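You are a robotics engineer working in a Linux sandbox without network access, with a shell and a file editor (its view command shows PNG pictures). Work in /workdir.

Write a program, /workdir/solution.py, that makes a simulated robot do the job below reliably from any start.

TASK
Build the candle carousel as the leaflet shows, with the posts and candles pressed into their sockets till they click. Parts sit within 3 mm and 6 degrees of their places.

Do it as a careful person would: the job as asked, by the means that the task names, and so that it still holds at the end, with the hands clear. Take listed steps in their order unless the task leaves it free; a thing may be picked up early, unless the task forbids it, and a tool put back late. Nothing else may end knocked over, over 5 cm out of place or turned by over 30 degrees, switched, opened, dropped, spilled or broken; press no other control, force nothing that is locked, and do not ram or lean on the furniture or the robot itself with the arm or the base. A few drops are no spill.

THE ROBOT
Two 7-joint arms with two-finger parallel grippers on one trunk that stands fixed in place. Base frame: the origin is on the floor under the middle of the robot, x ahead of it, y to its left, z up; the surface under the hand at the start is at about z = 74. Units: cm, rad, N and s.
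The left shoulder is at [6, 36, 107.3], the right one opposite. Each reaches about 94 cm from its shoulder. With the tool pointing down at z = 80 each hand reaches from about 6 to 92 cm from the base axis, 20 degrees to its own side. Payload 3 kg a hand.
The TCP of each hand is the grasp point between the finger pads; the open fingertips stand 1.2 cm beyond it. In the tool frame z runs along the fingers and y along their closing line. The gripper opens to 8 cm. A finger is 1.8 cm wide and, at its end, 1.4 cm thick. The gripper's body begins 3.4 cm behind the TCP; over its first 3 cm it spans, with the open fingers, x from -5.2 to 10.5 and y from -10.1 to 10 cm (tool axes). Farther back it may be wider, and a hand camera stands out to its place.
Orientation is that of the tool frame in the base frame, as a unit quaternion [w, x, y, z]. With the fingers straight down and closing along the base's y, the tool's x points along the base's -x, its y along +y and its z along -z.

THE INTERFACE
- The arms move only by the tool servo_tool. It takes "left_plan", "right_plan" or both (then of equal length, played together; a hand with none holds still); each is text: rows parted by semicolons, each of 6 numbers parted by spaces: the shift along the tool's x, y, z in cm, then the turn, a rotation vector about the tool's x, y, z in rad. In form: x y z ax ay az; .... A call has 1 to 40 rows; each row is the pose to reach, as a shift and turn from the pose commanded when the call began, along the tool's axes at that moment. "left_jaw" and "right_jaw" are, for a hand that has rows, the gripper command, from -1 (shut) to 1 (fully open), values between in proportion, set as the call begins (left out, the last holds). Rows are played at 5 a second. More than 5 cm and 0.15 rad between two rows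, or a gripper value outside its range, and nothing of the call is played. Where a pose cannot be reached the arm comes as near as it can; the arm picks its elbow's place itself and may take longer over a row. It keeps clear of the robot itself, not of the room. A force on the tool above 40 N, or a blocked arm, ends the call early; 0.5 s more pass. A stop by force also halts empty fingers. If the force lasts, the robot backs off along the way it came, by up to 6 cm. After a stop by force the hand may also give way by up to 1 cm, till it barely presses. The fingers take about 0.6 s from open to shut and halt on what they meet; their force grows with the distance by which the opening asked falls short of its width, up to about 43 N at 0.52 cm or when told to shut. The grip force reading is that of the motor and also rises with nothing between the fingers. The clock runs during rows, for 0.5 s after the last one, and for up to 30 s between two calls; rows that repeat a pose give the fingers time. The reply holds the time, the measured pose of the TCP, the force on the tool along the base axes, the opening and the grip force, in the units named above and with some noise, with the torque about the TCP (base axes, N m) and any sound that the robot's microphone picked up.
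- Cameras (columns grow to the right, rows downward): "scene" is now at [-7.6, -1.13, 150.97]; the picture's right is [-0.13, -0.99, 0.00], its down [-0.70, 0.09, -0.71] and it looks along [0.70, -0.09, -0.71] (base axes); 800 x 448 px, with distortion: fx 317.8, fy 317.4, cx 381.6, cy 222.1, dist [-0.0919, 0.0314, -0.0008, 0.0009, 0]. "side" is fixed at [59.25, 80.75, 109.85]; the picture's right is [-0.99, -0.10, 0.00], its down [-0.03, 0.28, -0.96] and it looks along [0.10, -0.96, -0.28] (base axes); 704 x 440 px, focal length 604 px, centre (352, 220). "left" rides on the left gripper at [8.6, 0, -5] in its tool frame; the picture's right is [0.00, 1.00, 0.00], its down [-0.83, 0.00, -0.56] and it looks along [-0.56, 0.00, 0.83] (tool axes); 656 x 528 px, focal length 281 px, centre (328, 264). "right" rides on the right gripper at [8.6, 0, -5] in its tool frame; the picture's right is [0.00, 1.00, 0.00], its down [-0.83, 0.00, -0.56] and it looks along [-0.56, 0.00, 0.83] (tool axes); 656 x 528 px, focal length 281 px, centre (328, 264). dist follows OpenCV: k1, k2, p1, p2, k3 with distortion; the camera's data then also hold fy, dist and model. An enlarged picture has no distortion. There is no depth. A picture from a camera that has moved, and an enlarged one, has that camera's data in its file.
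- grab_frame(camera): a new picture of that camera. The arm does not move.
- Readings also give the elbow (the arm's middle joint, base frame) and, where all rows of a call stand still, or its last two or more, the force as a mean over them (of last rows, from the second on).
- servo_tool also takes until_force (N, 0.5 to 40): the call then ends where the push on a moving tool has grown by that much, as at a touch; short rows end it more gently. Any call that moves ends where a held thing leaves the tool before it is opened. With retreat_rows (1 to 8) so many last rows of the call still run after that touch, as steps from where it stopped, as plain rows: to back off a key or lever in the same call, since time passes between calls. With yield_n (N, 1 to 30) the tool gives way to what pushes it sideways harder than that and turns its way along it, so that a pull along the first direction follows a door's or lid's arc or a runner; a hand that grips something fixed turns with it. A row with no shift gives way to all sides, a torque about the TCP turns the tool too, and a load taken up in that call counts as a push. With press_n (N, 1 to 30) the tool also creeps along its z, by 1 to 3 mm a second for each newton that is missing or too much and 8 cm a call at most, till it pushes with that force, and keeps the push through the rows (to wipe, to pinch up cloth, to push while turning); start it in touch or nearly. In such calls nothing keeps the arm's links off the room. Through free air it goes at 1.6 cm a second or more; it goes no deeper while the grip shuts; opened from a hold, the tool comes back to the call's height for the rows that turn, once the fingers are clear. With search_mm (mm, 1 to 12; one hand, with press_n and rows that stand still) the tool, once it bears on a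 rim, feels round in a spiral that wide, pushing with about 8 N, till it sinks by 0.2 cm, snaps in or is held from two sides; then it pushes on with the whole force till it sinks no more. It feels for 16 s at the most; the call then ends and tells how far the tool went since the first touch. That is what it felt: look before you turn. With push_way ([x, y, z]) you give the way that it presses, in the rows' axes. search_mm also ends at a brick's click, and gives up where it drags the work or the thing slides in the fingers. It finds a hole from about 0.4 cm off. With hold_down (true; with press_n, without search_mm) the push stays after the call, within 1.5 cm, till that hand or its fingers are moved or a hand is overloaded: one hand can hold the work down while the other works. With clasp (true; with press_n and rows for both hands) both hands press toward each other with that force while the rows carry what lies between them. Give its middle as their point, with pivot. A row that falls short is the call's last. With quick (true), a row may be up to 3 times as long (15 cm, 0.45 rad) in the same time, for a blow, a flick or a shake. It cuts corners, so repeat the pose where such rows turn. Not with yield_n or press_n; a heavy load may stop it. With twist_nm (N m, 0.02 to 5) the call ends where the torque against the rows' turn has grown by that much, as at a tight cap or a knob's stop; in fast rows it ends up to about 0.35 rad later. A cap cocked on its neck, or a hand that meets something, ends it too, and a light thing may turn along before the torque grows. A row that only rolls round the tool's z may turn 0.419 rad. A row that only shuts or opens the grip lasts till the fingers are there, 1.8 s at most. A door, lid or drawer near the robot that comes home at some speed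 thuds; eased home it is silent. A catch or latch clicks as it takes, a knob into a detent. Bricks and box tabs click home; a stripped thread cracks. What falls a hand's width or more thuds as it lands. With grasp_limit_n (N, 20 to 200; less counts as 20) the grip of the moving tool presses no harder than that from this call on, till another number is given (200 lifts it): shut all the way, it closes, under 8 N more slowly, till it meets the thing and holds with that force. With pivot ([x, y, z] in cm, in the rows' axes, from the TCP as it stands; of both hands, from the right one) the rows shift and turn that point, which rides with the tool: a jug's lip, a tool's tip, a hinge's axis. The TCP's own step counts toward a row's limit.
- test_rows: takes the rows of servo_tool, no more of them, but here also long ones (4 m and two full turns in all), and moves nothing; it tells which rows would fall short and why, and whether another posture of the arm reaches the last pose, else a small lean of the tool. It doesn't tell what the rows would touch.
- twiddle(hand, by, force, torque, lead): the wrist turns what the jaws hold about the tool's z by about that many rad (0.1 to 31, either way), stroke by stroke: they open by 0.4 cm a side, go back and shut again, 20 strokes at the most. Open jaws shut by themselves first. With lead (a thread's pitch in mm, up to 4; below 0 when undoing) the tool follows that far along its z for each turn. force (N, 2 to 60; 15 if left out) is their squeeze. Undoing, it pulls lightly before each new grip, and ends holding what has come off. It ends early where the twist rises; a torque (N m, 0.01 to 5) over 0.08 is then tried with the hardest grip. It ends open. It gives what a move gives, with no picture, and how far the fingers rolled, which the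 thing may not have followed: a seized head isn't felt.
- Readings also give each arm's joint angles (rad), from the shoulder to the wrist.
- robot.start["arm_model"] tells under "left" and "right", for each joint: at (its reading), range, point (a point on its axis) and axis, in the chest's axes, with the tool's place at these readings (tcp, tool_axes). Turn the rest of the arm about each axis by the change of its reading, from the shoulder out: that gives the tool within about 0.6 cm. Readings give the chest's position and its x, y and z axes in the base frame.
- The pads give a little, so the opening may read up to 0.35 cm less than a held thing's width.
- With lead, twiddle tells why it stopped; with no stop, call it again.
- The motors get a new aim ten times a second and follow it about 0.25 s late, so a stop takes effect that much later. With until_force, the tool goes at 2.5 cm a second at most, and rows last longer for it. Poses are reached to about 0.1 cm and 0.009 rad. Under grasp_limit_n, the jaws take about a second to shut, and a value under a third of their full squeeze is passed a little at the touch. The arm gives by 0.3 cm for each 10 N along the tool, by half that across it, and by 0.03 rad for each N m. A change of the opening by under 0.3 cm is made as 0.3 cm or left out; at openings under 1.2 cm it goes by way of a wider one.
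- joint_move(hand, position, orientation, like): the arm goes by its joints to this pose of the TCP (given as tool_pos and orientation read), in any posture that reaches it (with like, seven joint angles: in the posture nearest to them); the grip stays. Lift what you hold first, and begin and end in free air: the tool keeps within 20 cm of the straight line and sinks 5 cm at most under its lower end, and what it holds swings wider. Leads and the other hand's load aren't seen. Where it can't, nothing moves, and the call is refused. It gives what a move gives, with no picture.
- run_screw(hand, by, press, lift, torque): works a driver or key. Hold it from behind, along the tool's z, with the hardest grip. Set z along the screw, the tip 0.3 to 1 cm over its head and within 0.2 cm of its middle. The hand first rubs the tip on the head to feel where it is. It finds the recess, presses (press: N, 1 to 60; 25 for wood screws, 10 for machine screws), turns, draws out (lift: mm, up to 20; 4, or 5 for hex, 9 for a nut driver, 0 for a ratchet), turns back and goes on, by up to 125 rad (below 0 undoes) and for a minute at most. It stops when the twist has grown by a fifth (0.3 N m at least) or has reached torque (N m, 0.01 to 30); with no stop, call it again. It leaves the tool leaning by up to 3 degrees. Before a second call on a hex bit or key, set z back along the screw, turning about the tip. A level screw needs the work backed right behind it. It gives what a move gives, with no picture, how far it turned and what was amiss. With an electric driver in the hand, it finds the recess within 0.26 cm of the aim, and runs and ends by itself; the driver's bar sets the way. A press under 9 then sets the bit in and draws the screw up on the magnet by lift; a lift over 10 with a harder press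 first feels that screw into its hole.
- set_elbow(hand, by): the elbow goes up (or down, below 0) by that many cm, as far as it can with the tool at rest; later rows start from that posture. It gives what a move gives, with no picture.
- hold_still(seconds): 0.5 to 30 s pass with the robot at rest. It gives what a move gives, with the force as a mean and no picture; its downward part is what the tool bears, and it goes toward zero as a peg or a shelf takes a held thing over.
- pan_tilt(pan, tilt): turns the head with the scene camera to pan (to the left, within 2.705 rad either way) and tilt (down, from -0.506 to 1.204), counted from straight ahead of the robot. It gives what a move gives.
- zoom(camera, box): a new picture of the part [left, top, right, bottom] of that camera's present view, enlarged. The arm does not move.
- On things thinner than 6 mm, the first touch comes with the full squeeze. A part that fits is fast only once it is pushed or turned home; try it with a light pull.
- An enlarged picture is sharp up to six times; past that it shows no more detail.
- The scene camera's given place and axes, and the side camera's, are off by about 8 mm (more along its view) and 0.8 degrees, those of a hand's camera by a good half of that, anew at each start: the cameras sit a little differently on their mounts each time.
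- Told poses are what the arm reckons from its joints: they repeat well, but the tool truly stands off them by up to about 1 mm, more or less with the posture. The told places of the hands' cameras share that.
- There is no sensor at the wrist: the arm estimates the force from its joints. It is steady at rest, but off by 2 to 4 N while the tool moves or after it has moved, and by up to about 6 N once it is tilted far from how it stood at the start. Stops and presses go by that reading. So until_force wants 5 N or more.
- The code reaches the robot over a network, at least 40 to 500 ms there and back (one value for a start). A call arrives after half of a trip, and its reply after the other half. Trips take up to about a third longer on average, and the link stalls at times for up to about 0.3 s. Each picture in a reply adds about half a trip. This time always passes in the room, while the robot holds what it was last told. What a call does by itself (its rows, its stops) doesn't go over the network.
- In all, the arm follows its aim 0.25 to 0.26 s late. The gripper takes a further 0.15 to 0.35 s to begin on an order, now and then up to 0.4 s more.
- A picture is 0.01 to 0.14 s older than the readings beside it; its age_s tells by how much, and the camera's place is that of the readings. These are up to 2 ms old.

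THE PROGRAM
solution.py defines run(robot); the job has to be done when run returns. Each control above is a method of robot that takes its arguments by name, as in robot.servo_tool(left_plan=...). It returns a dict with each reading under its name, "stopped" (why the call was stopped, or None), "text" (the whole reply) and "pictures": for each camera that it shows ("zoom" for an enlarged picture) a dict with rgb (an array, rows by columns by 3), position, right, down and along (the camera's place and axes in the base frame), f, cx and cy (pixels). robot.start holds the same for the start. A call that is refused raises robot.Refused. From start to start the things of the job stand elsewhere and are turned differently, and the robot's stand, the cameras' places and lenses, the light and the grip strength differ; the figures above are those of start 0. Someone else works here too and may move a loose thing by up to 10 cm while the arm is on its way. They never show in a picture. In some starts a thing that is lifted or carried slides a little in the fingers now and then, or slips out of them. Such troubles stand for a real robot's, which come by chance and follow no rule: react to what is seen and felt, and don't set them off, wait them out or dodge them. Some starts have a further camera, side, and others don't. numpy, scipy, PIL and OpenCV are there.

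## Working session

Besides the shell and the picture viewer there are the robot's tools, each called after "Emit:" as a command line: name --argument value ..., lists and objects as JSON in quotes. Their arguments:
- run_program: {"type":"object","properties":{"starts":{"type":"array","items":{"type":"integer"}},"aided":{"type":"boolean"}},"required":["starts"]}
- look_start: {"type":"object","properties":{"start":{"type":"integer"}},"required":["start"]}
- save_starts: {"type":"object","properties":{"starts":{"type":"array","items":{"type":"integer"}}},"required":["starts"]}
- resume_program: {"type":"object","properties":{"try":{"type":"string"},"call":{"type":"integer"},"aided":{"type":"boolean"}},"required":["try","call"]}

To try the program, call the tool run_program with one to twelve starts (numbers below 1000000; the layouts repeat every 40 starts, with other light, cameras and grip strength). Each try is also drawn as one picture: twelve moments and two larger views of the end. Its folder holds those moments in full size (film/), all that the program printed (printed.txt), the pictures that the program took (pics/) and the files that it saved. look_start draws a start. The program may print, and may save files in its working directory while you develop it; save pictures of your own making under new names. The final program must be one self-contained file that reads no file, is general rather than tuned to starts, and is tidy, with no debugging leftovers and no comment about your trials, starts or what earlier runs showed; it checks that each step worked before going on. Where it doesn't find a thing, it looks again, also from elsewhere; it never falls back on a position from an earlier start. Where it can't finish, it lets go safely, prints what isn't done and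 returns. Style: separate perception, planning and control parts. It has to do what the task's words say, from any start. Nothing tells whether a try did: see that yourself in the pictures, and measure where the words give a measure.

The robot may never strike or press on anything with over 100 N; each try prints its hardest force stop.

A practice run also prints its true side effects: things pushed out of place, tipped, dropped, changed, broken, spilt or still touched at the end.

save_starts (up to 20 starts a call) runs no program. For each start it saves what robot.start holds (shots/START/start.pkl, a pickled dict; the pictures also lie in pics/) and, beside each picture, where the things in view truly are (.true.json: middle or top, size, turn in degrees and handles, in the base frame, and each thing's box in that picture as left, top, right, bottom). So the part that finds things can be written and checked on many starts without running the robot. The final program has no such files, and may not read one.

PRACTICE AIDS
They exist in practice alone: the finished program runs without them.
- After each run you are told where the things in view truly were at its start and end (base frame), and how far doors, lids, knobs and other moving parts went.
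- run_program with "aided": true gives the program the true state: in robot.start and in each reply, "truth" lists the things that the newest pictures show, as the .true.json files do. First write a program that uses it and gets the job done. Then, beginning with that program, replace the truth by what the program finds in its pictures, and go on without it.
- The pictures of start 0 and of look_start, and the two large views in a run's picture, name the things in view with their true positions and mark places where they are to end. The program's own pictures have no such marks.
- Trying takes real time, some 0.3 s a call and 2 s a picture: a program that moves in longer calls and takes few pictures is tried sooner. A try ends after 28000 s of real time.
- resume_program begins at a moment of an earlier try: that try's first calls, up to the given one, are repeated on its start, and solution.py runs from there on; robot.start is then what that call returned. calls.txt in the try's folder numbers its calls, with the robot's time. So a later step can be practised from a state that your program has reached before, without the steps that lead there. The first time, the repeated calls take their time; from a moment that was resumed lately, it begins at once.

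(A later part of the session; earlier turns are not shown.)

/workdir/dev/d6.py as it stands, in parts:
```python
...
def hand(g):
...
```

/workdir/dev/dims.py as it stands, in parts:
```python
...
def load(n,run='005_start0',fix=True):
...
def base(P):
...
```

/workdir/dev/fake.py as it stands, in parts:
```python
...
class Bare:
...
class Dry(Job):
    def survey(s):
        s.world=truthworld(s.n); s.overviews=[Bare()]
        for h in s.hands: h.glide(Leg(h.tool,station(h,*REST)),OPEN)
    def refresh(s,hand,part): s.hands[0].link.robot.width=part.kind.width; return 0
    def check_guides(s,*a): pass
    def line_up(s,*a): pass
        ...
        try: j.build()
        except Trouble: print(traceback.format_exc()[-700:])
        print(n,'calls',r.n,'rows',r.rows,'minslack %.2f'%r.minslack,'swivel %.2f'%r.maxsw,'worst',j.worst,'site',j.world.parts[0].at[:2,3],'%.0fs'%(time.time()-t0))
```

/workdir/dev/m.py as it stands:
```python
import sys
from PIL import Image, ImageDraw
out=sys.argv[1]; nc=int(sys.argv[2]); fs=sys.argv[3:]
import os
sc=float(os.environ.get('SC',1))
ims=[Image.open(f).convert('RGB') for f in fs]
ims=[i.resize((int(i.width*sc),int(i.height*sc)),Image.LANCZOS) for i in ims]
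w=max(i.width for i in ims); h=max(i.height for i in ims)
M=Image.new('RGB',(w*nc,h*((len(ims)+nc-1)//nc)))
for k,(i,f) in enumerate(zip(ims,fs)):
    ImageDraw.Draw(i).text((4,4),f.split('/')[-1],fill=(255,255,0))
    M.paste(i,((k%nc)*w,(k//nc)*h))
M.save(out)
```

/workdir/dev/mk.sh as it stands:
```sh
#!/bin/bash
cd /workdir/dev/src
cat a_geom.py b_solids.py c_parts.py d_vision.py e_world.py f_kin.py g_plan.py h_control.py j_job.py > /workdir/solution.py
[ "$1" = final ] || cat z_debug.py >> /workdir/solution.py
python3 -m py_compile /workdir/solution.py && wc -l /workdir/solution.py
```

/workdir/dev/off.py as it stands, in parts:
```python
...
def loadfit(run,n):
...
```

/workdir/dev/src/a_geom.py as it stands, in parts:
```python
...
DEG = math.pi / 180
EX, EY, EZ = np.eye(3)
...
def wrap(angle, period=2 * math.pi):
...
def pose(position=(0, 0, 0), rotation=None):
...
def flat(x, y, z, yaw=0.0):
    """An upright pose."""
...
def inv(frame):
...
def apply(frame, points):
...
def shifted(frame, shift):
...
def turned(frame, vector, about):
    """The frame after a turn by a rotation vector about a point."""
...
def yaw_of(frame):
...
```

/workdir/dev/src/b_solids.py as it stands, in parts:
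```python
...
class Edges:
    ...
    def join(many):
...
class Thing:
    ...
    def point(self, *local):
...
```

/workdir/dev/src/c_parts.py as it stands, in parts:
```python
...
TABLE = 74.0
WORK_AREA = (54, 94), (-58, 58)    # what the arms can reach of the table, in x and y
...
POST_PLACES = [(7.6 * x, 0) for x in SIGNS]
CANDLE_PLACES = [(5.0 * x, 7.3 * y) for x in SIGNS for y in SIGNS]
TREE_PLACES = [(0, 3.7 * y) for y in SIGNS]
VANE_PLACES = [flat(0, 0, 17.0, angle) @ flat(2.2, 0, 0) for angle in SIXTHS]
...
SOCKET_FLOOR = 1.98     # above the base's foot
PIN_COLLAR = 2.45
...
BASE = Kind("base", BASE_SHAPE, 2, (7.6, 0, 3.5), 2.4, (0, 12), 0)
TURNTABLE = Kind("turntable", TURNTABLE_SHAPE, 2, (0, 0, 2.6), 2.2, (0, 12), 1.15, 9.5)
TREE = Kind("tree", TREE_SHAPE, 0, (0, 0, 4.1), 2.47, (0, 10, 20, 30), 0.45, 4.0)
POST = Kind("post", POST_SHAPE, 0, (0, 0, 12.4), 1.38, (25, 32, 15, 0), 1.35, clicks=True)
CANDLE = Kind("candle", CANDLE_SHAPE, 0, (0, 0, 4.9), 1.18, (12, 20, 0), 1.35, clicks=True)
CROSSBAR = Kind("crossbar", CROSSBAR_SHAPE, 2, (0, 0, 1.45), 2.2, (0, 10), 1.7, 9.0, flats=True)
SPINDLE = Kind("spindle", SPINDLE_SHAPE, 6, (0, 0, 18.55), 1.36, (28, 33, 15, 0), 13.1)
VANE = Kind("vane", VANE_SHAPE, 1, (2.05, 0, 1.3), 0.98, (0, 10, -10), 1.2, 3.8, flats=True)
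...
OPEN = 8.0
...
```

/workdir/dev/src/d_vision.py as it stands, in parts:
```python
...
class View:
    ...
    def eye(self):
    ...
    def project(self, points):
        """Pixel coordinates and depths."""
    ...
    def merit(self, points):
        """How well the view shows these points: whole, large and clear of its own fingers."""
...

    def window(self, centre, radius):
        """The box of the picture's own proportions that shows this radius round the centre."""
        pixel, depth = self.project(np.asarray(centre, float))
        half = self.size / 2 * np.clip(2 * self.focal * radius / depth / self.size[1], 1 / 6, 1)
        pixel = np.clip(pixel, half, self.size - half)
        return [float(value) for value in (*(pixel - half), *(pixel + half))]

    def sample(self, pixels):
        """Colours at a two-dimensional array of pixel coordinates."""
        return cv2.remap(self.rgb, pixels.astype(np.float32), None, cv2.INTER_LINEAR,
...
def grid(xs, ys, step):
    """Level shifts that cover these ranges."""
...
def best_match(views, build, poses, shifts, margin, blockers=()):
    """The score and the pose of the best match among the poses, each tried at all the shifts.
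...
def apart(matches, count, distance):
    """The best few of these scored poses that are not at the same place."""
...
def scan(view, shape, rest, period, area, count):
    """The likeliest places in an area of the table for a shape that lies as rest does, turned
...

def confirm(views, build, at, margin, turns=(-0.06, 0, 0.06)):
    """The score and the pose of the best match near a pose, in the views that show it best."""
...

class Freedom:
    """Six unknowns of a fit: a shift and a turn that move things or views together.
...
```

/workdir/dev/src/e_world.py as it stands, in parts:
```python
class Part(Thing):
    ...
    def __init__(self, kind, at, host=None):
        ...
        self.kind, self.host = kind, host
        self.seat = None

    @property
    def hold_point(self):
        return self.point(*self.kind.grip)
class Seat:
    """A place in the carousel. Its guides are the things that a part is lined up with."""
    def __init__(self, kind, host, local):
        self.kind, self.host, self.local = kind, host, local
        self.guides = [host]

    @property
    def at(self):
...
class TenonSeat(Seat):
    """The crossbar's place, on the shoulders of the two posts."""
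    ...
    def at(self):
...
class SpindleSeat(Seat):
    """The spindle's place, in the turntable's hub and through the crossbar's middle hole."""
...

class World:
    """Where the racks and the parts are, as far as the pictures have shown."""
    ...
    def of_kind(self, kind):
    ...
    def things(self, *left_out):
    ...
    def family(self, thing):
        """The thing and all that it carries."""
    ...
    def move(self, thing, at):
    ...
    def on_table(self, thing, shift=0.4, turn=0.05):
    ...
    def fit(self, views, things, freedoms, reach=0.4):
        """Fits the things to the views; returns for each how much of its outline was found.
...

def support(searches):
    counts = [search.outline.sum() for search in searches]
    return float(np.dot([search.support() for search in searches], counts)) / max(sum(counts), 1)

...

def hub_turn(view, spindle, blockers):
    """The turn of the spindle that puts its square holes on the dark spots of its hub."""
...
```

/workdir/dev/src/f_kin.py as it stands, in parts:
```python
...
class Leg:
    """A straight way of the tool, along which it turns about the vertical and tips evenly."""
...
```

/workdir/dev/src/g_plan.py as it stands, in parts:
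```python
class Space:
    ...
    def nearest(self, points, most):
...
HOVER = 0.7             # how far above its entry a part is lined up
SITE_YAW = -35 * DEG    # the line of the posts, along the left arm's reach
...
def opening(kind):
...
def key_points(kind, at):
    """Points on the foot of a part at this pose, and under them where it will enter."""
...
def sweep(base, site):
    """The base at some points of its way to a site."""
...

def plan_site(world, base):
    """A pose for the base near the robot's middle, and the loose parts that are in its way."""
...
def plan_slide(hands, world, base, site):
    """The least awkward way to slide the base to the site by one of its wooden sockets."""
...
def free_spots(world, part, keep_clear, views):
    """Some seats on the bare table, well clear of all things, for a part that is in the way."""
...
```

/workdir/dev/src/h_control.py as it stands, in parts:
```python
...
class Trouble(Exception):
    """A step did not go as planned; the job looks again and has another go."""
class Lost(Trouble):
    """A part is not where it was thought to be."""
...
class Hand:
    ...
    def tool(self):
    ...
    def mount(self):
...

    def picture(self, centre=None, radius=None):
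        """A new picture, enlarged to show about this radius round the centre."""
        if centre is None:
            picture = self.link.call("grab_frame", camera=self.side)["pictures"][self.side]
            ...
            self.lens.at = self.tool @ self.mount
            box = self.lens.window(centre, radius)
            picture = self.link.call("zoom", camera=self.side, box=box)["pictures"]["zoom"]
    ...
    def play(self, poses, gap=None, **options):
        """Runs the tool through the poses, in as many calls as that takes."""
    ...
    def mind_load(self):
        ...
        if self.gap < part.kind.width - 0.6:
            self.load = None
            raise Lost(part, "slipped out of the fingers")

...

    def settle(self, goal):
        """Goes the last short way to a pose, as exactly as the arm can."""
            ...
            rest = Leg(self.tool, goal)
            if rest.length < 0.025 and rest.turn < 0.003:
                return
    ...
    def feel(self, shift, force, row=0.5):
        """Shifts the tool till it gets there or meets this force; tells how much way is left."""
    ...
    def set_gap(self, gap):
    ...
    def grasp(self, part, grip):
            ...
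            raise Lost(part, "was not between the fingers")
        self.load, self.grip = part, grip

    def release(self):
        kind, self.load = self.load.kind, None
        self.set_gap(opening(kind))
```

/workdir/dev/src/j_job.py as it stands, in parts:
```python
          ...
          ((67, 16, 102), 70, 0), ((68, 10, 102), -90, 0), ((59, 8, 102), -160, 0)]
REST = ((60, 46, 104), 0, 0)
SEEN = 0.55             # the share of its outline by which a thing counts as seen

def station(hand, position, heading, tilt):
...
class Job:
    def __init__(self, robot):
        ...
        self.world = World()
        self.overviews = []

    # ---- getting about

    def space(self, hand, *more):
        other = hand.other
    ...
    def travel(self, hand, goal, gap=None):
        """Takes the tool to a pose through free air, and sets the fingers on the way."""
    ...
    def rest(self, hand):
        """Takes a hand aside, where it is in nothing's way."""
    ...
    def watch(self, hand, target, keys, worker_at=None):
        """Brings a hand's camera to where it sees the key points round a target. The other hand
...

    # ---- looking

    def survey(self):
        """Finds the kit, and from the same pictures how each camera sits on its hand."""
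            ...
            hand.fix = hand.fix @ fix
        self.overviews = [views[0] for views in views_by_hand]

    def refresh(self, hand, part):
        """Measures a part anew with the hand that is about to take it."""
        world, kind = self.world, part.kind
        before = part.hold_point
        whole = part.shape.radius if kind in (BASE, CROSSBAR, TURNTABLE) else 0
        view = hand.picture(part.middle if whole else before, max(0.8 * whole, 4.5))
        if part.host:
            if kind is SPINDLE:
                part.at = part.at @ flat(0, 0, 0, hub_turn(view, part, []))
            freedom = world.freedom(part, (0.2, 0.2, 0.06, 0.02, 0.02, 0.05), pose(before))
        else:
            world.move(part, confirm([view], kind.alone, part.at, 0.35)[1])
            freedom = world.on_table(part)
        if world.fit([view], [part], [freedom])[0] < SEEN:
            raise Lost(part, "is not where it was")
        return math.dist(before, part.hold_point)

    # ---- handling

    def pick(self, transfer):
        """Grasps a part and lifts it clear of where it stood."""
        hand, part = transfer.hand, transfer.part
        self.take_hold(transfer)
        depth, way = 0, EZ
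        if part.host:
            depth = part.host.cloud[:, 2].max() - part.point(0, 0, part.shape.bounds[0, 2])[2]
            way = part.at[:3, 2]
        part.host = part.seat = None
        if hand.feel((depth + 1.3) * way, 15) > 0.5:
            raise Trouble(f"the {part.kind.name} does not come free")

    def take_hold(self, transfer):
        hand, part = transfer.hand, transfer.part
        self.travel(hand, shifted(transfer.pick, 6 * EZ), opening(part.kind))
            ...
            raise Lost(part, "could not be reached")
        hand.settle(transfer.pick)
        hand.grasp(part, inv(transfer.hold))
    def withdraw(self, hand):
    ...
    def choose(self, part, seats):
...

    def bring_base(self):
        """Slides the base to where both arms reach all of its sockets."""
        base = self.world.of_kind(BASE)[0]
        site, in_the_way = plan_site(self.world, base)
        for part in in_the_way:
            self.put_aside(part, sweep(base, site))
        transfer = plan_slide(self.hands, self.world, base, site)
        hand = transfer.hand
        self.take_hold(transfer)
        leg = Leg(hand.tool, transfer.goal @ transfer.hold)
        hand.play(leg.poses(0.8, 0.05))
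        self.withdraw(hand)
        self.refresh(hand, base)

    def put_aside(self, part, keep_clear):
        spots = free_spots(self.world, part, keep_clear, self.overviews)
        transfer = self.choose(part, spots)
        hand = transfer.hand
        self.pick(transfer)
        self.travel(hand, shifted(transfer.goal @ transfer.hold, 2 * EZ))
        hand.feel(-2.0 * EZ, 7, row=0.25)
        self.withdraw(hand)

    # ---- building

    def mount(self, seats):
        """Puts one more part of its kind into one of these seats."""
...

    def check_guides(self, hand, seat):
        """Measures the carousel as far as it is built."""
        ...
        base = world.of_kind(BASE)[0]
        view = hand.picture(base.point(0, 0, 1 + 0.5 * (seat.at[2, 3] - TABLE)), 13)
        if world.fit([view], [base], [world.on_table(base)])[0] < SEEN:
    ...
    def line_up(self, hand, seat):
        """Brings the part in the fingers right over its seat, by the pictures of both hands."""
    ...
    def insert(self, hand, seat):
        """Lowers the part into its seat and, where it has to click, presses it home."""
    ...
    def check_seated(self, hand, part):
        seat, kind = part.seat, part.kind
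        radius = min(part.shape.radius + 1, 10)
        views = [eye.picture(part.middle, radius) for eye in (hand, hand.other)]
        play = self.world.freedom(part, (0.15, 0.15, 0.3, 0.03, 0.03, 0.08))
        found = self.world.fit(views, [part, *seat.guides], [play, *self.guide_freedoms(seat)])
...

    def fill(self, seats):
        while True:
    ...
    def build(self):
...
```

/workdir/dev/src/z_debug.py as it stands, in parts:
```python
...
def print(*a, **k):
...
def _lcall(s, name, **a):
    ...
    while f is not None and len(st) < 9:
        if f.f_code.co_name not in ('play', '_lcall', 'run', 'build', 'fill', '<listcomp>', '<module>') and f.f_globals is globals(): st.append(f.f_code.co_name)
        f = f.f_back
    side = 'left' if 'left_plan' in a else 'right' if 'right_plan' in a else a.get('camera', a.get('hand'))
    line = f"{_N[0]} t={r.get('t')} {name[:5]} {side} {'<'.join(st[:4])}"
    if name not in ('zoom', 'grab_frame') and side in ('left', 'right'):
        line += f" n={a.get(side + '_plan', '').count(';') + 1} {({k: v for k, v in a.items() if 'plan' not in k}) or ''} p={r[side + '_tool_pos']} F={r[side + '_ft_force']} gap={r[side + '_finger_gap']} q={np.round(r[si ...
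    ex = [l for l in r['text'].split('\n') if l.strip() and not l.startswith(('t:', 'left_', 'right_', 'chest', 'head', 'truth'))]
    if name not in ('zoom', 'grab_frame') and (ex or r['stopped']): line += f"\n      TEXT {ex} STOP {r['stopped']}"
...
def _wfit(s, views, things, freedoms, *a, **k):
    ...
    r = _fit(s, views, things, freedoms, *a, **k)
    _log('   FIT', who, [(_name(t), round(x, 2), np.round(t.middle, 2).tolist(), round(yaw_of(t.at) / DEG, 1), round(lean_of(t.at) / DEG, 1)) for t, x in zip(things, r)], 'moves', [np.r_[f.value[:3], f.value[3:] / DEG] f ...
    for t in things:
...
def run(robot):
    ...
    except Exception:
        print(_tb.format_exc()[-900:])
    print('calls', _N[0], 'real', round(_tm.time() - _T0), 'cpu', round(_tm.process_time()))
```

View /workdir/runs/007_start0/fit_033.jpg

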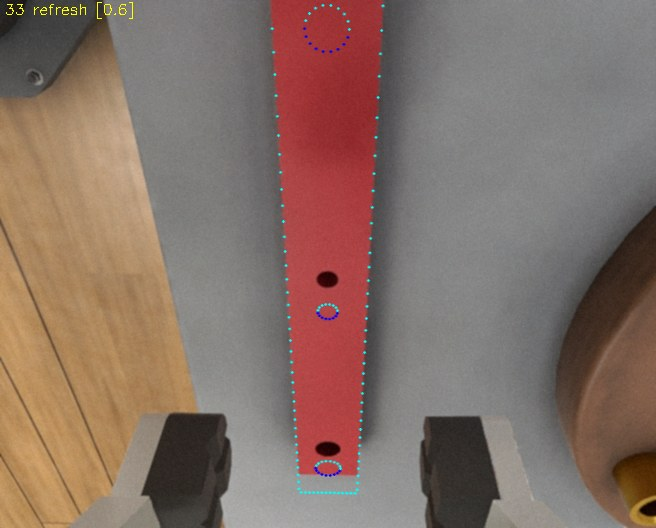

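```bash
cd /workdir/dev/src; python3 - <<'E'
p='d_vision.py'; s=open(p).read()
a=s.index("    def window(self"); b=s.index("    def sample(self")
s=s[:a]+'''    def window(self, points, margin):
        """The box of the picture's own proportions that shows the points with a margin."""
        pixels, depth = self.project(np.atleast_2d(points))
        border = (margin * self.focal / depth)[:, None]
        low = np.clip((pixels - border).min(0), 0, self.size)
        high = np.clip((pixels + border).max(0), 0, self.size)
        half = self.size / 2 * max(((high - low) / self.size).max(), 1 / 6)
        middle = np.clip((low + high) / 2, half, self.size - half)
        return [float(value) for value in (*(middle - half), *(middle + half))]

'''+s[b:]
open(p,'w').write(s)
p='h_control.py'; s=open(p).read()
s=s.replace('''    def picture(self, centre=None, radius=None):
        """A new picture, enlarged to show about this radius round the centre."""
        if centre is None:''','''    def picture(self, points=None, margin=1.0):
        """A new picture, enlarged to show these points with a margin."""
        if points is None:''').replace("self.lens.window(centre, radius)","self.lens.window(points, margin)")
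open(p,'w').write(s)
p='j_job.py'; s=open(p).read()
a=s.index("        whole = part.shape.radius if kind"); b=s.index("    # ---- handling")
s=s[:a]+'''        view = hand.picture(part.cloud, 1.5)
        if part.host:
            if kind is SPINDLE:
                part.at = part.at @ flat(0, 0, 0, hub_turn(view, part, []))
            freedom = world.freedom(part, (0.2, 0.2, 0.06, 0.02, 0.02, 0.05), pose(before))
            found = world.fit([view], [part], [freedom])[0]
        else:
            found = world.fit_loose([view], part)
        if found < SEEN:
            raise Lost(part, "is not where it was")
        return math.dist(before, part.hold_point)

'''+s[b:]
s=s.replace('''        radius = min(part.shape.radius + 1, 10)
        views = [eye.picture(part.middle, radius) for eye in (hand, hand.other)]
''','''        views = [eye.picture(part.cloud, 1.5) for eye in (hand, hand.other)]
''')
s=s.replace("hand.picture(base.point(0, 0, 1 + 0.5 * (seat.at[2, 3] - TABLE)), 13)","hand.picture(np.vstack([base.cloud, seat.at[:3, 3]]), 1.5)")
open(p,'w').write(s)
p='e_world.py'; s=open(p).read()
s=s.replace('''

def support(searches):''','''
    def fit_loose(self, views, part):
        """Fits a part that lies on the table, even if it has been nudged by a cm or so."""
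        found = self.fit(views, [part], [self.on_table(part)])[0]
        if found < 0.8:
            first = part.at
            self.move(part, confirm(views, part.kind.alone, first, 0.35)[1])
            again = self.fit(views, [part], [self.on_table(part)])[0]
            if again > found + 0.03:
                return again
            self.move(part, first)
        return found


def support(searches):''')
open(p,'w').write(s)
p='z_debug.py'; s=open(p).read()
s=s.replace("and not l.startswith(('t:',","and 'joints allow' not in l and not l.startswith(('t:',")
s=s.replace("print(_tb.format_exc()[-900:])","print(' | '.join(l.strip() for l in _tb.format_exc().split('\\n') if l.strip() and '~' not in l and '^' not in l)[-420:])")
open(p,'w').write(s)
E
cd /workdir; dev/mk.sh
```

```text
1831 /workdir/solution.py
```

Emit:
run_program --starts '[0]' --aided true

```text
start 0: the program ran to its end; ended at 143 s after 57 calls; force stops 0; side effects: none; picture: runs/008_start0/film.png
truly, at the start (base frame, cm): carousel base middle [76.7, -5.1, 75.8], turned -97.0 degrees; carousel turntable middle [64.8, 21.4, 75.5], turned -77.0 degrees; wooden fir tree middle [76.9, 24.6, 77.1], turned 103.0 degrees; wooden fir tree middle [78.5, 19.4, 77.1], turned 95.0 degrees; carousel crossbar middle [58.4, -1.9, 74.6], turned -90.0 degrees; fan spindle middle [89.1, 12.4, 84.3], turned -90.0 degrees; fan vane middle [64.0, -38.1, 77.7], turned -90.0 degrees; fan vane middle [68.4, -28.8, 77.7], turned 90.0 degrees; fan vane middle [72.8, -38.1, 77.7], turned -90.0 degrees; fan vane middle [77.2, -28.8, 77.7], turned 90.0 degrees; fan vane middle [81.6, -38.1, 77.7], turned -90.0 degrees; fan vane middle [86.0, -28.8, 77.7], turned 90.0 degrees; carousel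 post middle [89.0, 24.7, 82.4], turned 90.0 degrees; carousel post middle [89.0, 19.3, 82.4], turned 90.0 degrees; small taper candle middle [70.2, 32.0, 78.3], turned 90.0 degrees; small taper candle middle [75.7, 32.0, 78.3], turned 90.0 degrees
truly, at the end (base frame, cm): carousel base middle [65.5, -1.0, 75.8], turned -43.0 degrees; carousel turntable middle [64.8, 21.4, 75.5], turned -77.0 degrees; wooden fir tree middle [76.9, 24.6, 77.1], turned 103.0 degrees; wooden fir tree middle [78.5, 19.4, 77.1], turned 95.0 degrees; carousel crossbar middle [59.9, 40.0, 74.6], turned -91.0 degrees; fan spindle middle [89.1, 12.4, 84.3], turned -90.0 degrees; fan vane middle [64.0, -38.1, 77.7], turned -90.0 degrees; fan vane middle [68.4, -28.8, 77.7], turned 90.0 degrees; fan vane middle [72.8, -38.1, 77.7], turned -90.0 degrees; fan vane middle [77.2, -28.8, 77.7], turned 90.0 degrees; fan vane middle [81.6, -38.1, 77.7], turned -90.0 degrees; fan vane middle [86.0, -28.8, 77.7], turned 90.0 degrees; carousel post middle [89.0, 24.7, 82.4], turned 90.0 degrees; carousel post middle [89.0, 19.3, 82.4], turned 90.0 degrees; small taper candle middle [70.2, 32.0, 78.3], turned 90.0 degrees; small taper candle middle [75.7, 32.0, 78.3], turned 90.0 degrees
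Traceback (most recent call last): | File "solution.py", line 1828, in run | _run(robot) | File "solution.py", line 1765, in run | Job(robot).build() | File "solution.py", line 1749, in build | self.bring_base() | File "solution.py", line 1650, in bring_base | self.refresh(hand, base) | File "solution.py", line 1595, in refresh | raise Lost(part, "is not where it was") | <run_path>.Lost: the base is not where it was
calls 57 real 69 cpu 16
```

```bash
cd /workdir; cut -c1-230 runs/008_start0/log.txt | awk '$1>31 || /FIT|TRUE|TEXT/' | tail -42; python3 dev/m.py view/a.png 3 runs/008_start0/fit_*.jpg
```

```text
32 t=None zoom left picture<refresh<take_hold<pick
   FIT fit_loose [('crossbar', np.float64(0.95), [58.47, -1.84, 74.59], 89.6, 0.0)] moves [array([0.04, 0.03, 0.05, 0.  , 0.  , 0.01])]
      TRUE crossbar [58.4, -1.9, 74.6] -90.0 0 [74.0, 75.2]
33 t=94.8 servo left glide<take_hold<pick<put_aside n=1  p=[58.48, -1.9, 80.47] F=[0.3, -0.3, 0.9] gap=3.71 q=[ 0.18  0.75  0.47  1.8  -0.49  0.71 -0.64]
34 t=97.9 servo left feel<take_hold<pick<put_aside n=11 {'until_force': 8} p=[58.43, -1.73, 75.44] F=[0.0, -0.3, -0.5] gap=3.71 q=[ 0.22  0.85  0.42  1.76 -0.53  0.65 -0.62]
35 t=99.0 servo left glide<settle<take_hold<pick n=1  p=[58.49, -1.85, 75.42] F=[0.5, 0.5, -0.7] gap=3.71 q=[ 0.23  0.85  0.42  1.76 -0.54  0.66 -0.62]
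36 t=100.1 servo left glide<settle<take_hold<pick n=1  p=[58.49, -1.86, 75.46] F=[0.6, 0.7, -1.2] gap=3.71 q=[ 0.22  0.85  0.42  1.77 -0.54  0.64 -0.62]
37 t=101.2 servo left glide<settle<take_hold<pick n=1  p=[58.49, -1.85, 75.43] F=[1.0, -0.2, -0.4] gap=3.71 q=[ 0.22  0.85  0.43  1.76 -0.53  0.64 -0.63]
38 t=103.3 servo left set_gap<grasp<take_hold<pick n=4 {'left_jaw': -1.0} p=[58.49, -1.86, 75.43] F=[0.9, -0.2, -0.3] gap=2.16 q=[ 0.22  0.85  0.43  1.76 -0.53  0.64 -0.63]
39 t=104.9 servo left feel<pick<put_aside<bring_base n=3 {'until_force': 15} p=[58.4, -1.9, 76.76] F=[0.2, 0.3, -1.2] gap=2.16 q=[ 0.21  0.82  0.44  1.78 -0.52  0.66 -0.63]
40 t=106.2 servo left glide<follow<travel<put_aside n=2  p=[58.42, -1.84, 80.39] F=[0.7, 1.0, -0.9] gap=2.16 q=[ 0.18  0.75  0.47  1.8  -0.48  0.7  -0.65]
41 t=109.9 servo left glide<follow<travel<put_aside n=14  p=[60.2, 39.97, 80.66] F=[0.9, -0.7, -1.5] gap=2.16 q=[-0.54  0.5   0.44  2.21 -0.44  0.52 -1.33]
42 t=111.0 servo left glide<follow<travel<put_aside n=1  p=[59.97, 39.97, 77.48] F=[0.6, -0.4, -0.5] gap=2.16 q=[-0.51  0.58  0.39  2.2  -0.5   0.44 -1.31]
43 t=113.6 servo left feel<put_aside<bring_base n=8 {'until_force': 7} p=[59.93, 40.01, 75.5] F=[0.6, 0.8, 0.1] gap=2.16 q=[-0.49  0.62  0.36  2.18 -0.52  0.41 -1.29]
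44 t=115.7 servo left set_gap<release<withdraw<put_aside n=4 {'left_jaw': -0.07499999999999996} p=[59.92, 40.01, 75.51] F=[0.6, 1.0, 0.3] gap=3.74 q=[-0.49  0.62  0.36  2.18 -0.52  0.41 -1.29]
45 t=117.0 servo left glide<withdraw<put_aside<bring_base n=2  p=[59.89, 40.01, 81.44] F=[1.1, -1.0, -0.8] gap=3.74 q=[-0.57  0.48  0.46  2.23 -0.42  0.51 -1.36]
46 t=121.2 servo right glide<follow<travel<take_hold n=15 {'right_jaw': -0.025000000000000022} p=[75.77, -12.59, 83.53] F=[-0.6, -0.7, -0.4] gap=3.89 q=[ 0.06  0.91  0.37  1.35 -0.36  0.94 -0.41]
47 t=None zoom right picture<refresh<take_hold<bring_base
   FIT fit_loose [('base', np.float64(0.87), [76.71, -5.16, 75.83], 82.6, 0.0)] moves [array([-0.05, -0.05,  0.01,  0.  , -0.  ,  0.06])]
      TRUE base [76.7, -5.1, 75.8] -97.0 0 [74.0, 77.6]
48 t=123.0 servo right glide<take_hold<bring_base n=1  p=[75.74, -12.73, 82.67] F=[-1.3, -1.5, -0.5] gap=3.89 q=[ 0.06  0.92  0.36  1.36 -0.36  0.93 -0.41]
49 t=126.2 servo right feel<take_hold<bring_base n=11 {'until_force': 8} p=[75.76, -12.69, 77.46] F=[-0.7, -0.2, 0.3] gap=3.89 q=[ 0.08  1.02  0.34  1.32 -0.38  0.87 -0.41]
50 t=127.3 servo right glide<settle<take_hold<bring_base n=1  p=[75.74, -12.67, 77.59] F=[-0.4, 0.4, 0.0] gap=3.89 q=[ 0.08  1.02  0.34  1.32 -0.38  0.87 -0.41]
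51 t=128.4 servo right glide<settle<take_hold<bring_base n=1  p=[75.74, -12.67, 77.58] F=[-0.5, 0.0, 0.2] gap=3.89 q=[ 0.08  1.02  0.34  1.32 -0.38  0.87 -0.42]
52 t=129.6 servo right glide<settle<take_hold<bring_base n=1  p=[75.74, -12.77, 77.47] F=[-0.8, -0.1, 0.3] gap=3.89 q=[ 0.08  1.02  0.34  1.32 -0.38  0.86 -0.41]
53 t=131.7 servo right set_gap<grasp<take_hold<bring_base n=4 {'right_jaw': -1.0} p=[75.75, -12.76, 77.49] F=[-0.5, 0.1, -0.1] gap=2.3 q=[ 0.08  1.02  0.33  1.32 -0.38  0.86 -0.41]
54 t=137.7 servo right bring_base n=22  p=[71.15, -6.36, 77.58] F=[0.7, 0.5, -1.0] gap=2.2 q=[ 0.03  1.    0.51  1.43 -0.58  0.85 -1.28]
55 t=140.7 servo right set_gap<release<withdraw<bring_base n=4 {'right_jaw': -0.025000000000000022} p=[71.2, -6.34, 77.56] F=[-0.1, 0.4, -0.1] gap=3.92 q=[ 0.03  1.01  0.51  1.43 -0.58  0.86 -1.28]
56 t=142.0 servo right glide<withdraw<bring_base n=2  p=[71.21, -6.36, 83.58] F=[-0.2, -0.3, -1.3] gap=3.92 q=[-0.02  0.91  0.58  1.47 -0.56  0.93 -1.28]
57 t=None zoom right picture<refresh<bring_base
   FIT fit_loose [('base', np.float64(0.32), [64.87, -1.79, 75.88], 144.3, 0.4)] moves [array([-0.08,  0.16,  0.01,  0.  ,  0.  , -0.34])]
      TRUE base [65.5, -1.0, 75.8] -43.0 0 [74.0, 77.6]
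   FIT fit_loose [('base', np.float64(0.46), [65.37, -1.17, 75.88], 138.3, 0.4)] moves [array([ 0.1 ,  0.22, -0.  , -0.  , -0.  , -2.58])]
      TRUE base [65.5, -1.0, 75.8] -43.0 0 [74.0, 77.6]
```

View /workdir/view/a.png

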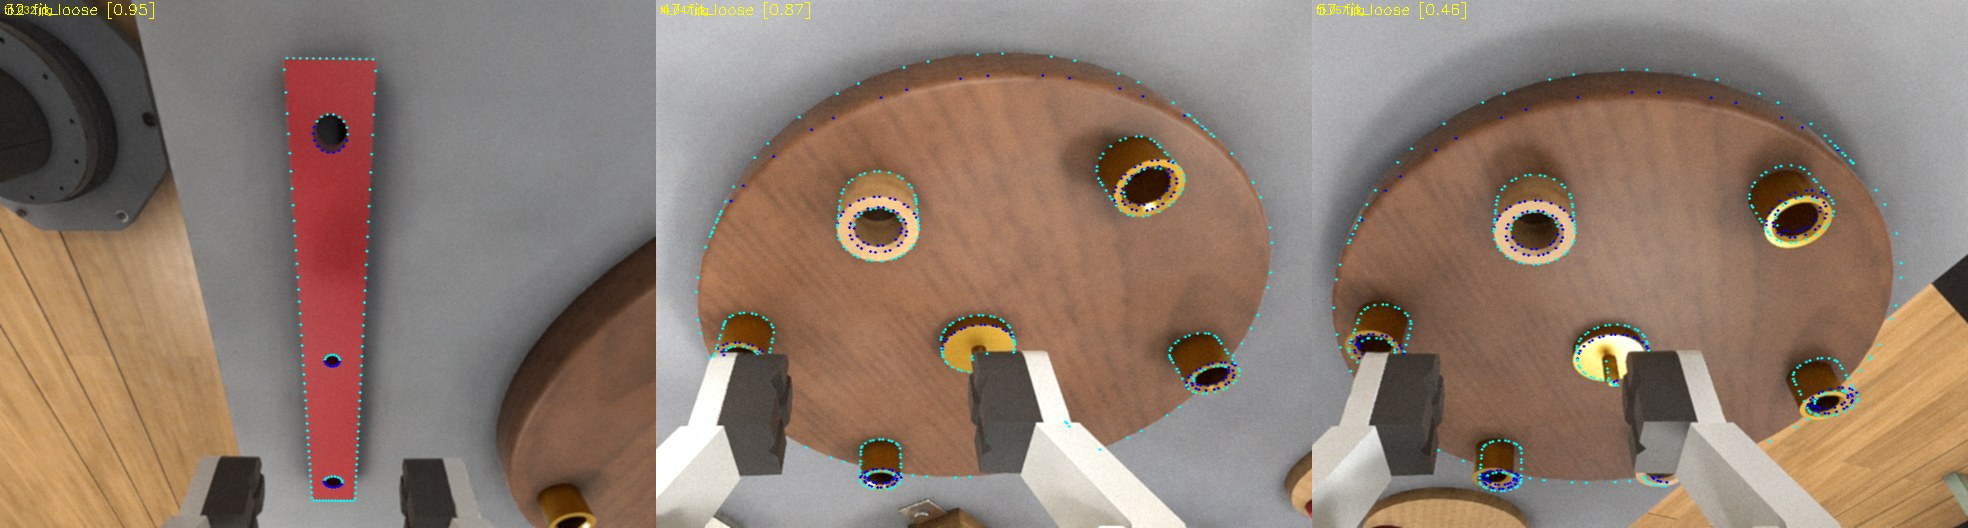

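```bash
cd /workdir/dev/src; python3 - <<'E'
p='d_vision.py'; s=open(p).read()
a=s.index("def confirm("); b=s.index("class Freedom")
s=s[:a]+'''def confirm(views, build, at, margin, span=1.2, turn=0.06):
    """The score and the pose of the best match within a span and a turn of a pose, in the views
    that show it best."""
    cloud = build(at)[0].cloud[::20]
    ranked = sorted(views, key=lambda view: -view.merit(cloud))[:4]
    poses = [turned(at, yaw * EZ, at[:3, 3]) for yaw in np.arange(-turn, turn + 0.01, 0.06)]
    return best_match(ranked, build, poses, grid((-span, span), (-span, span), 0.4), margin)


'''+s[b:]
open(p,'w').write(s)
p='e_world.py'; s=open(p).read()
s=s.replace('''            self.move(part, confirm(views, part.kind.alone, first, 0.35)[1])
''','''            turn = 0.3 if part.kind.folds else 0.0
            self.move(part, confirm(views, part.kind.alone, first, 0.35, 2.4, turn)[1])
            self.fit(views, [part], [self.on_table(part)])
''').replace("nudged by a cm or so","nudged by a cm or two")
open(p,'w').write(s)
p='h_control.py'; s=open(p).read()
s=s.replace('''    def settle(self, goal):''','''    def settle(self, goal, within=0.06):''').replace("rest.length < 0.025 and rest.turn < 0.003","rest.length < within and rest.turn < within / 10")
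open(p,'w').write(s)
p='j_job.py'; s=open(p).read()
s=s.replace("hand.settle(transfer.pick)","hand.settle(transfer.pick, 0.1)")
open(p,'w').write(s)
p='z_debug.py'; s=open(p).read()
s=s.replace("round(x, 2), np.round(t.middle","round(float(x), 2), np.round(t.middle").replace("({k: v for k, v in a.items() if 'plan' not in k})","({k: (round(v, 2) if isinstance(v, float) else v) for k, v in a.items() if 'plan' not in k})")
s=s.replace("q={np.round(r[side + '_joint angles'], 2)}\"","q={np.round(r[side + '_joint angles'], 1)}\"")
open(p,'w').write(s)
E
cd /workdir; cat > dev/t2.py <<'E'
exec(open('/workdir/dev/off.py').read())
w,V,T,d=loadfit('008_start0',57); b=T[0]; w.move(b,flat(65,-2,74.04,145*DEG)); t=time.time(); print(w.fit_loose(V,b),b.at[:3,3],yaw_of(b.at)/DEG,time.time()-t)
E
python3 dev/t2.py; dev/mk.sh
```

```text
0.8385726375974881 [65.47 -1.03 74.04] 136.96680725198607 0.20849251747131348
1833 /workdir/solution.py
```

Emit:
run_program --starts '[0]' --aided true

```text
start 0: the program ran to its end; ended at 119 s after 44 calls; force stops 0; side effects: none; picture: runs/009_start0/film.png
truly, at the start (base frame, cm): carousel base middle [76.7, -5.1, 75.8], turned -97.0 degrees; carousel turntable middle [64.8, 21.4, 75.5], turned -77.0 degrees; wooden fir tree middle [76.9, 24.6, 77.1], turned 103.0 degrees; wooden fir tree middle [78.5, 19.4, 77.1], turned 95.0 degrees; carousel crossbar middle [58.4, -1.9, 74.6], turned -90.0 degrees; fan spindle middle [89.1, 12.4, 84.3], turned -90.0 degrees; fan vane middle [64.0, -38.1, 77.7], turned -90.0 degrees; fan vane middle [68.4, -28.8, 77.7], turned 90.0 degrees; fan vane middle [72.8, -38.1, 77.7], turned -90.0 degrees; fan vane middle [77.2, -28.8, 77.7], turned 90.0 degrees; fan vane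 middle [81.6, -38.1, 77.7], turned -90.0 degrees; fan vane middle [86.0, -28.8, 77.7], turned 90.0 degrees; carousel post middle [89.0, 24.7, 82.4], turned 90.0 degrees; carousel post middle [89.0, 19.3, 82.4], turned 90.0 degrees; small taper candle middle [70.2, 32.0, 78.3], turned 90.0 degrees; small taper candle middle [75.7, 32.0, 78.3], turned 90.0 degrees
truly, at the end (base frame, cm): carousel base middle [76.3, 0.5, 75.8], turned -98.0 degrees; carousel turntable middle [64.8, 21.4, 75.5], turned -77.0 degrees; wooden fir tree middle [76.9, 24.6, 77.1], turned 103.0 degrees; wooden fir tree middle [78.5, 19.4, 77.1], turned 95.0 degrees; carousel crossbar middle [60.0, 40.0, 74.6], turned -90.0 degrees; fan spindle middle [89.1, 12.4, 84.3], turned -90.0 degrees; fan vane middle [64.0, -38.1, 77.7], turned -90.0 degrees; fan vane middle [68.4, -28.8, 77.7], turned 90.0 degrees; fan vane middle [72.8, -38.1, 77.7], turned -90.0 degrees; fan vane middle [77.2, -28.8, 77.7], turned 90.0 degrees; fan vane middle [81.6, -38.1, 77.7], turned -90.0 degrees; fan vane middle [86.0, -28.8, 77.7], turned 90.0 degrees; carousel post middle [89.0, 24.7, 82.4], turned 90.0 degrees; carousel post middle [89.0, 19.3, 82.4], turned 90.0 degrees; small taper candle middle [70.2, 32.0, 78.3], turned 90.0 degrees; small taper candle middle [75.7, 32.0, 78.3], turned 90.0 degrees
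robot) | File "solution.py", line 1767, in run | Job(robot).build() | File "solution.py", line 1751, in build | self.bring_base() | File "solution.py", line 1648, in bring_base | self.take_hold(transfer) | File "solution.py", line 1617, in take_hold | if self.refresh(hand, part) > 1.0: | File "solution.py", line 1597, in refresh | raise Lost(part, "is not where it was") | <run_path>.Lost: the base is not where it was
calls 44 real 57 cpu 17
```

```bash
cd /workdir/dev/src; python3 - <<'E'
p='j_job.py'; s=open(p).read()

s=s.replace('''REST = ((60, 46, 104), 0, 0)
''','''LOOKOUTS = [((63, 18, 106), -12, 0), ((68, 19, 106), -75, 0), ((64, 30, 104), 30, 0)]
REST = ((60, 46, 104), 0, 0)
PATIENCE = 14           # how many troubles the job puts up with
''')
s=s.replace('''        self.overviews = []
''','''        self.overviews = []
        self.stages = []        # the leaflet's steps, each a list of seats
        self.transfer = None    # the last one that was begun
        self.doubted = []       # parts that are not where the world has them
''',1)
s=s.replace('''        self.overviews = [views[0] for views in views_by_hand]
''','''        self.overviews = [views[0] for views in views_by_hand]
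        self.stages = leaflet(self.world)

    def take_stock(self):
        """Gets the hands clear, checks the loose parts, and looks for those that have gone."""
        world = self.world
        for hand in self.hands:
            self.back_off(hand)
        eyes = [hand for hand in self.hands if not hand.load]
        for number, lookout in enumerate(LOOKOUTS):
            for hand in eyes:
                self.travel(hand, station(hand, *lookout), OPEN)
            views = [hand.picture() for hand in eyes]
            if number == 0:
                self.overviews = views
                self.doubted += [part for part in world.parts if not part.host and not part.held
                                 and part not in self.doubted
                                 and world.fit_loose(views, part) < SEEN]
            self.doubted = [part for part in self.doubted if not self.search(eyes, views, part)]
            if not self.doubted:
                return
        raise Trouble("not found: " + ", ".join(part.kind.name for part in self.doubted))

    def search(self, eyes, views, part):
        """Looks closely at the likeliest places of a part; tells whether it is at one of them."""
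        world, before = self.world, part.at
        part.host = part.seat = None
        for at in likely_places(world, views, part):
            world.move(part, at)
            close = [eye.picture(part.cloud, 2.5) for eye in eyes]
            if world.fit_loose(close, part) > SEEN + 0.1:
                return True
        world.move(part, before)
        return False
''')
s=s.replace('''    # ---- looking
''','''    def back_off(self, hand):
        """Lifts a hand from whatever it was doing."""
        if hand.load and hand.load.kind is BASE:
            hand.release()
        if hand.tool[2, 3] < TABLE + 27:
            hand.feel(6 * EZ, 15, row=1.0)
        if hand.load:
            self.rest(hand)

    # ---- looking
''')
a=s.index("    def mount(self, seats):"); b=s.index("    def check_guides(")
s=s[:a]+'''    def fetch(self, seats):
        """Picks up a part for one of these seats."""
        kind = seats[0].kind
        part = min((p for p in self.world.of_kind(kind) if not p.seat),
                   key=lambda p: (p.host in self.world.racks, p.middle[0]))
        transfer = self.choose(part, seats)
        self.attend(transfer)
        self.pick(transfer)

    def attend(self, transfer):
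        """Brings the other hand to where it sees a part go into its seat."""
        hand, kind = transfer.hand, transfer.part.kind
        hover = shifted(transfer.seat.nearest(transfer.goal), (kind.entry + HOVER) * EZ)
        keys = key_points(kind, hover)
        try:
            self.watch(hand.other, keys.mean(0), keys, hover @ transfer.hold)
        except Trouble:
            self.rest(hand)
            self.watch(hand.other, keys.mean(0), keys, hover @ transfer.hold)

    def deliver(self, transfer):
        """Puts the part in the fingers into its seat."""
        hand, part, seat = transfer.hand, transfer.part, transfer.seat
        if not seat.guides:
            return self.set_down(hand, transfer.goal)
        self.attend(transfer)
        self.check_guides(hand.other, seat)
        goal = seat.nearest(transfer.goal)
        self.travel(hand, shifted(goal, (part.kind.entry + HOVER + 2) * EZ) @ inv(hand.grip))
        hand.feel(-2 * EZ, 8)
        self.line_up(hand, seat)
        self.insert(hand, seat)
        part.host, part.seat = seat.host, seat
        self.withdraw(hand)
        self.check_seated(hand, part)

'''+s[b:]
a=s.index("    def fill(self, seats):")
s=s[:a]+'''    def open_seats(self):
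        """The free seats of the first step of the leaflet that is not done."""
        taken = [part.seat for part in self.world.parts]
        stages = ([seat for seat in stage if seat not in taken] for stage in self.stages)
        return next((seats for seats in stages if seats), [])

    def advance(self):
        """Does the next thing that is to be done; tells whether there was one."""
        if any(hand.load for hand in self.hands):
            self.deliver(self.transfer)
        elif not well_placed(self.world.of_kind(BASE)[0]) and not self.world.of_kind(POST)[0].seat:
            self.bring_base()
        elif self.open_seats():
            self.fetch(self.open_seats())
        else:
            return False
        return True

    def build(self):
        """Works through the leaflet; after any trouble it looks again before it goes on."""
        for _ in range(PATIENCE):
            try:
                if self.stages:
                    self.take_stock()
                else:
                    self.survey()
                while self.advance():
                    pass
                for hand in self.hands:
                    self.rest(hand)
                return
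            except Trouble as trouble:
                print(trouble)
                if isinstance(trouble, Lost):
                    self.doubted.append(trouble.part)


def run(robot):
    Job(robot).build()
'''
a=s.index("    def bring_base(self):"); b=s.index("    # ---- building")
s=s[:a]+'''    def bring_base(self):
        """Slides the base to where both arms reach all of its sockets. If a part is in the way,
        picks up that one instead."""
        world = self.world
        base = world.of_kind(BASE)[0]
        site, in_the_way = plan_site(world, base)
        if in_the_way:
            part = in_the_way[0]
            spots = free_spots(world, part, sweep(base, site), self.overviews)
            return self.pick(self.choose(part, spots))
        transfer = plan_slide(self.hands, world, base, site)
        hand = transfer.hand
        self.take_hold(transfer)
        hand.play(Leg(hand.tool, transfer.goal @ transfer.hold).poses(0.8, 0.05))
        self.withdraw(hand)
        self.refresh(hand, base)

    def set_down(self, hand, goal):
        """Stands the part in the fingers on the table."""
        self.travel(hand, shifted(goal, 2 * EZ) @ inv(hand.grip))
        hand.feel(-2.1 * EZ, 7, row=0.25)
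        self.withdraw(hand)

'''+s[b:]
s=s.replace('''        self.take_hold(transfer)
        depth, way = 0, EZ
''','''        self.transfer = transfer
        self.take_hold(transfer)
        depth, way = 0, EZ
''')
s=s.replace('''        if self.refresh(hand, part) > 1.0:
            raise Trouble(f"the {part.kind.name} has moved")
''','''        if self.refresh(hand, part) > 1.0:
            raise Trouble(f"the {part.kind.name} has been moved")
''')
open(p,'w').write(s)

p='e_world.py'; s=open(p).read()
s=s.replace('''        self.seat = None

    @property
    def hold_point''','''        self.seat, self.held = None, False

    @property
    def hold_point''')
s=s.replace('''        self.guides = [host]
''','''        self.guides = [host] if isinstance(host, Part) else []
''',1)
s=s.replace('''class World:''','''def leaflet(world):
    """The seats of the carousel, step by step as the leaflet has them."""
    base, turntable, crossbar, spindle = (world.of_kind(kind)[0]
                                          for kind in (BASE, TURNTABLE, CROSSBAR, SPINDLE))
    return [[Seat(TURNTABLE, base, flat(0, 0, PIN_COLLAR))],
            [Seat(TREE, turntable, flat(*at, 0.7)) for at in TREE_PLACES],
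            [Seat(POST, base, flat(*at, SOCKET_FLOOR)) for at in POST_PLACES],
            [Seat(CANDLE, base, flat(*at, SOCKET_FLOOR)) for at in CANDLE_PLACES],
            [TenonSeat(world.of_kind(POST))],
            [SpindleSeat(turntable, crossbar)],
            [Seat(VANE, spindle, place) for place in VANE_PLACES]]


class World:''')
s=s.replace('''def hub_turn(''','''def likely_places(world, views, part):
    """The poses on the table at which the views may show a lost part, the likeliest first."""
    kind = part.kind
    others = world.things(*world.family(part))
    taken = cKDTree(np.concatenate([thing.cloud for thing in others]))
    matches = []
    for view in views:
        for at in scan(view, kind.shape, flat(0, 0, TABLE), kind.period, WORK_AREA, 5):
            score, at = confirm(views, kind.alone, at, 0.5)
            if np.mean(taken.query(apply(at, kind.shape.cloud))[0] < 0.5) < 0.2:
                matches.append((score, at))
    return [at for _, at in apart(matches, 3, 1.5)]


def hub_turn(''')
open(p,'w').write(s)

p='g_plan.py'; s=open(p).read()
s=s.replace('''def plan_site(''','''def well_placed(base):
    """Whether both arms reach all of the base's sockets where it stands."""
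    x, y = base.at[:2, 3]
    return x < 70 and -13 < y < 5 and abs(wrap(yaw_of(base.at) - SITE_YAW, math.pi)) < 25 * DEG


def plan_site(''')
open(p,'w').write(s)

p='h_control.py'; s=open(p).read()
s=s.replace('''            self.load = None
            raise Lost(part, "slipped''','''            self.load, part.held = None, False
            raise Lost(part, "slipped''')
s=s.replace("self.load, self.grip = part, grip\n","self.load, self.grip, part.held = part, grip, True\n")
s=s.replace('''        kind, self.load = self.load.kind, None
        self.set_gap(opening(kind))''','''        part, self.load = self.load, None
        part.held = False
        self.set_gap(opening(part.kind))''')
open(p,'w').write(s)

p='z_debug.py'; s=open(p).read()
s=s.replace("('play', '_lcall', 'run', 'build', 'fill',","('play', '_lcall', 'run', 'build', 'advance', 'glide', 'follow', 'picture',")
s=s.replace("'<'.join(st[:4])","'<'.join(st[:3])")
open(p,'w').write(s)
p='../fake.py'; s=open(p).read()
s=s.replace("s.overviews=[Bare()]","s.overviews=[Bare()]; s.stages=leaflet(s.world)")
s=s.replace("    def check_guides(s,*a): pass","    def take_stock(s): raise RuntimeError('trouble')\n    def check_guides(s,*a): pass")
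s=s.replace("except Trouble: print(traceback.format_exc()[-700:])","except RuntimeError: pass")
open(p,'w').write(s)
E
cd /workdir; python3 dev/fake.py 0 1 2 3 | tail; dev/mk.sh
```

```text
0 calls 260 rows 1767 minslack 0.17 swivel 0.82 worst (np.float64(4.852753280347095), 'vane') site [65. -2.] 20s
1 calls 270 rows 1913 minslack 0.09 swivel 1.03 worst (np.float64(6.683525138545864), 'vane') site [65. -2.] 21s
there is no free way for the left arm
2 calls 52 rows 338 minslack 0.16 swivel 0.50 worst (np.float64(0.5307483279180953), 'tree') site [65. -2.] 7s
3 calls 265 rows 1897 minslack 0.17 swivel 0.91 worst (np.float64(6.523211909746653), 'vane') site [65. -6.] 23s
1939 /workdir/solution.py
```

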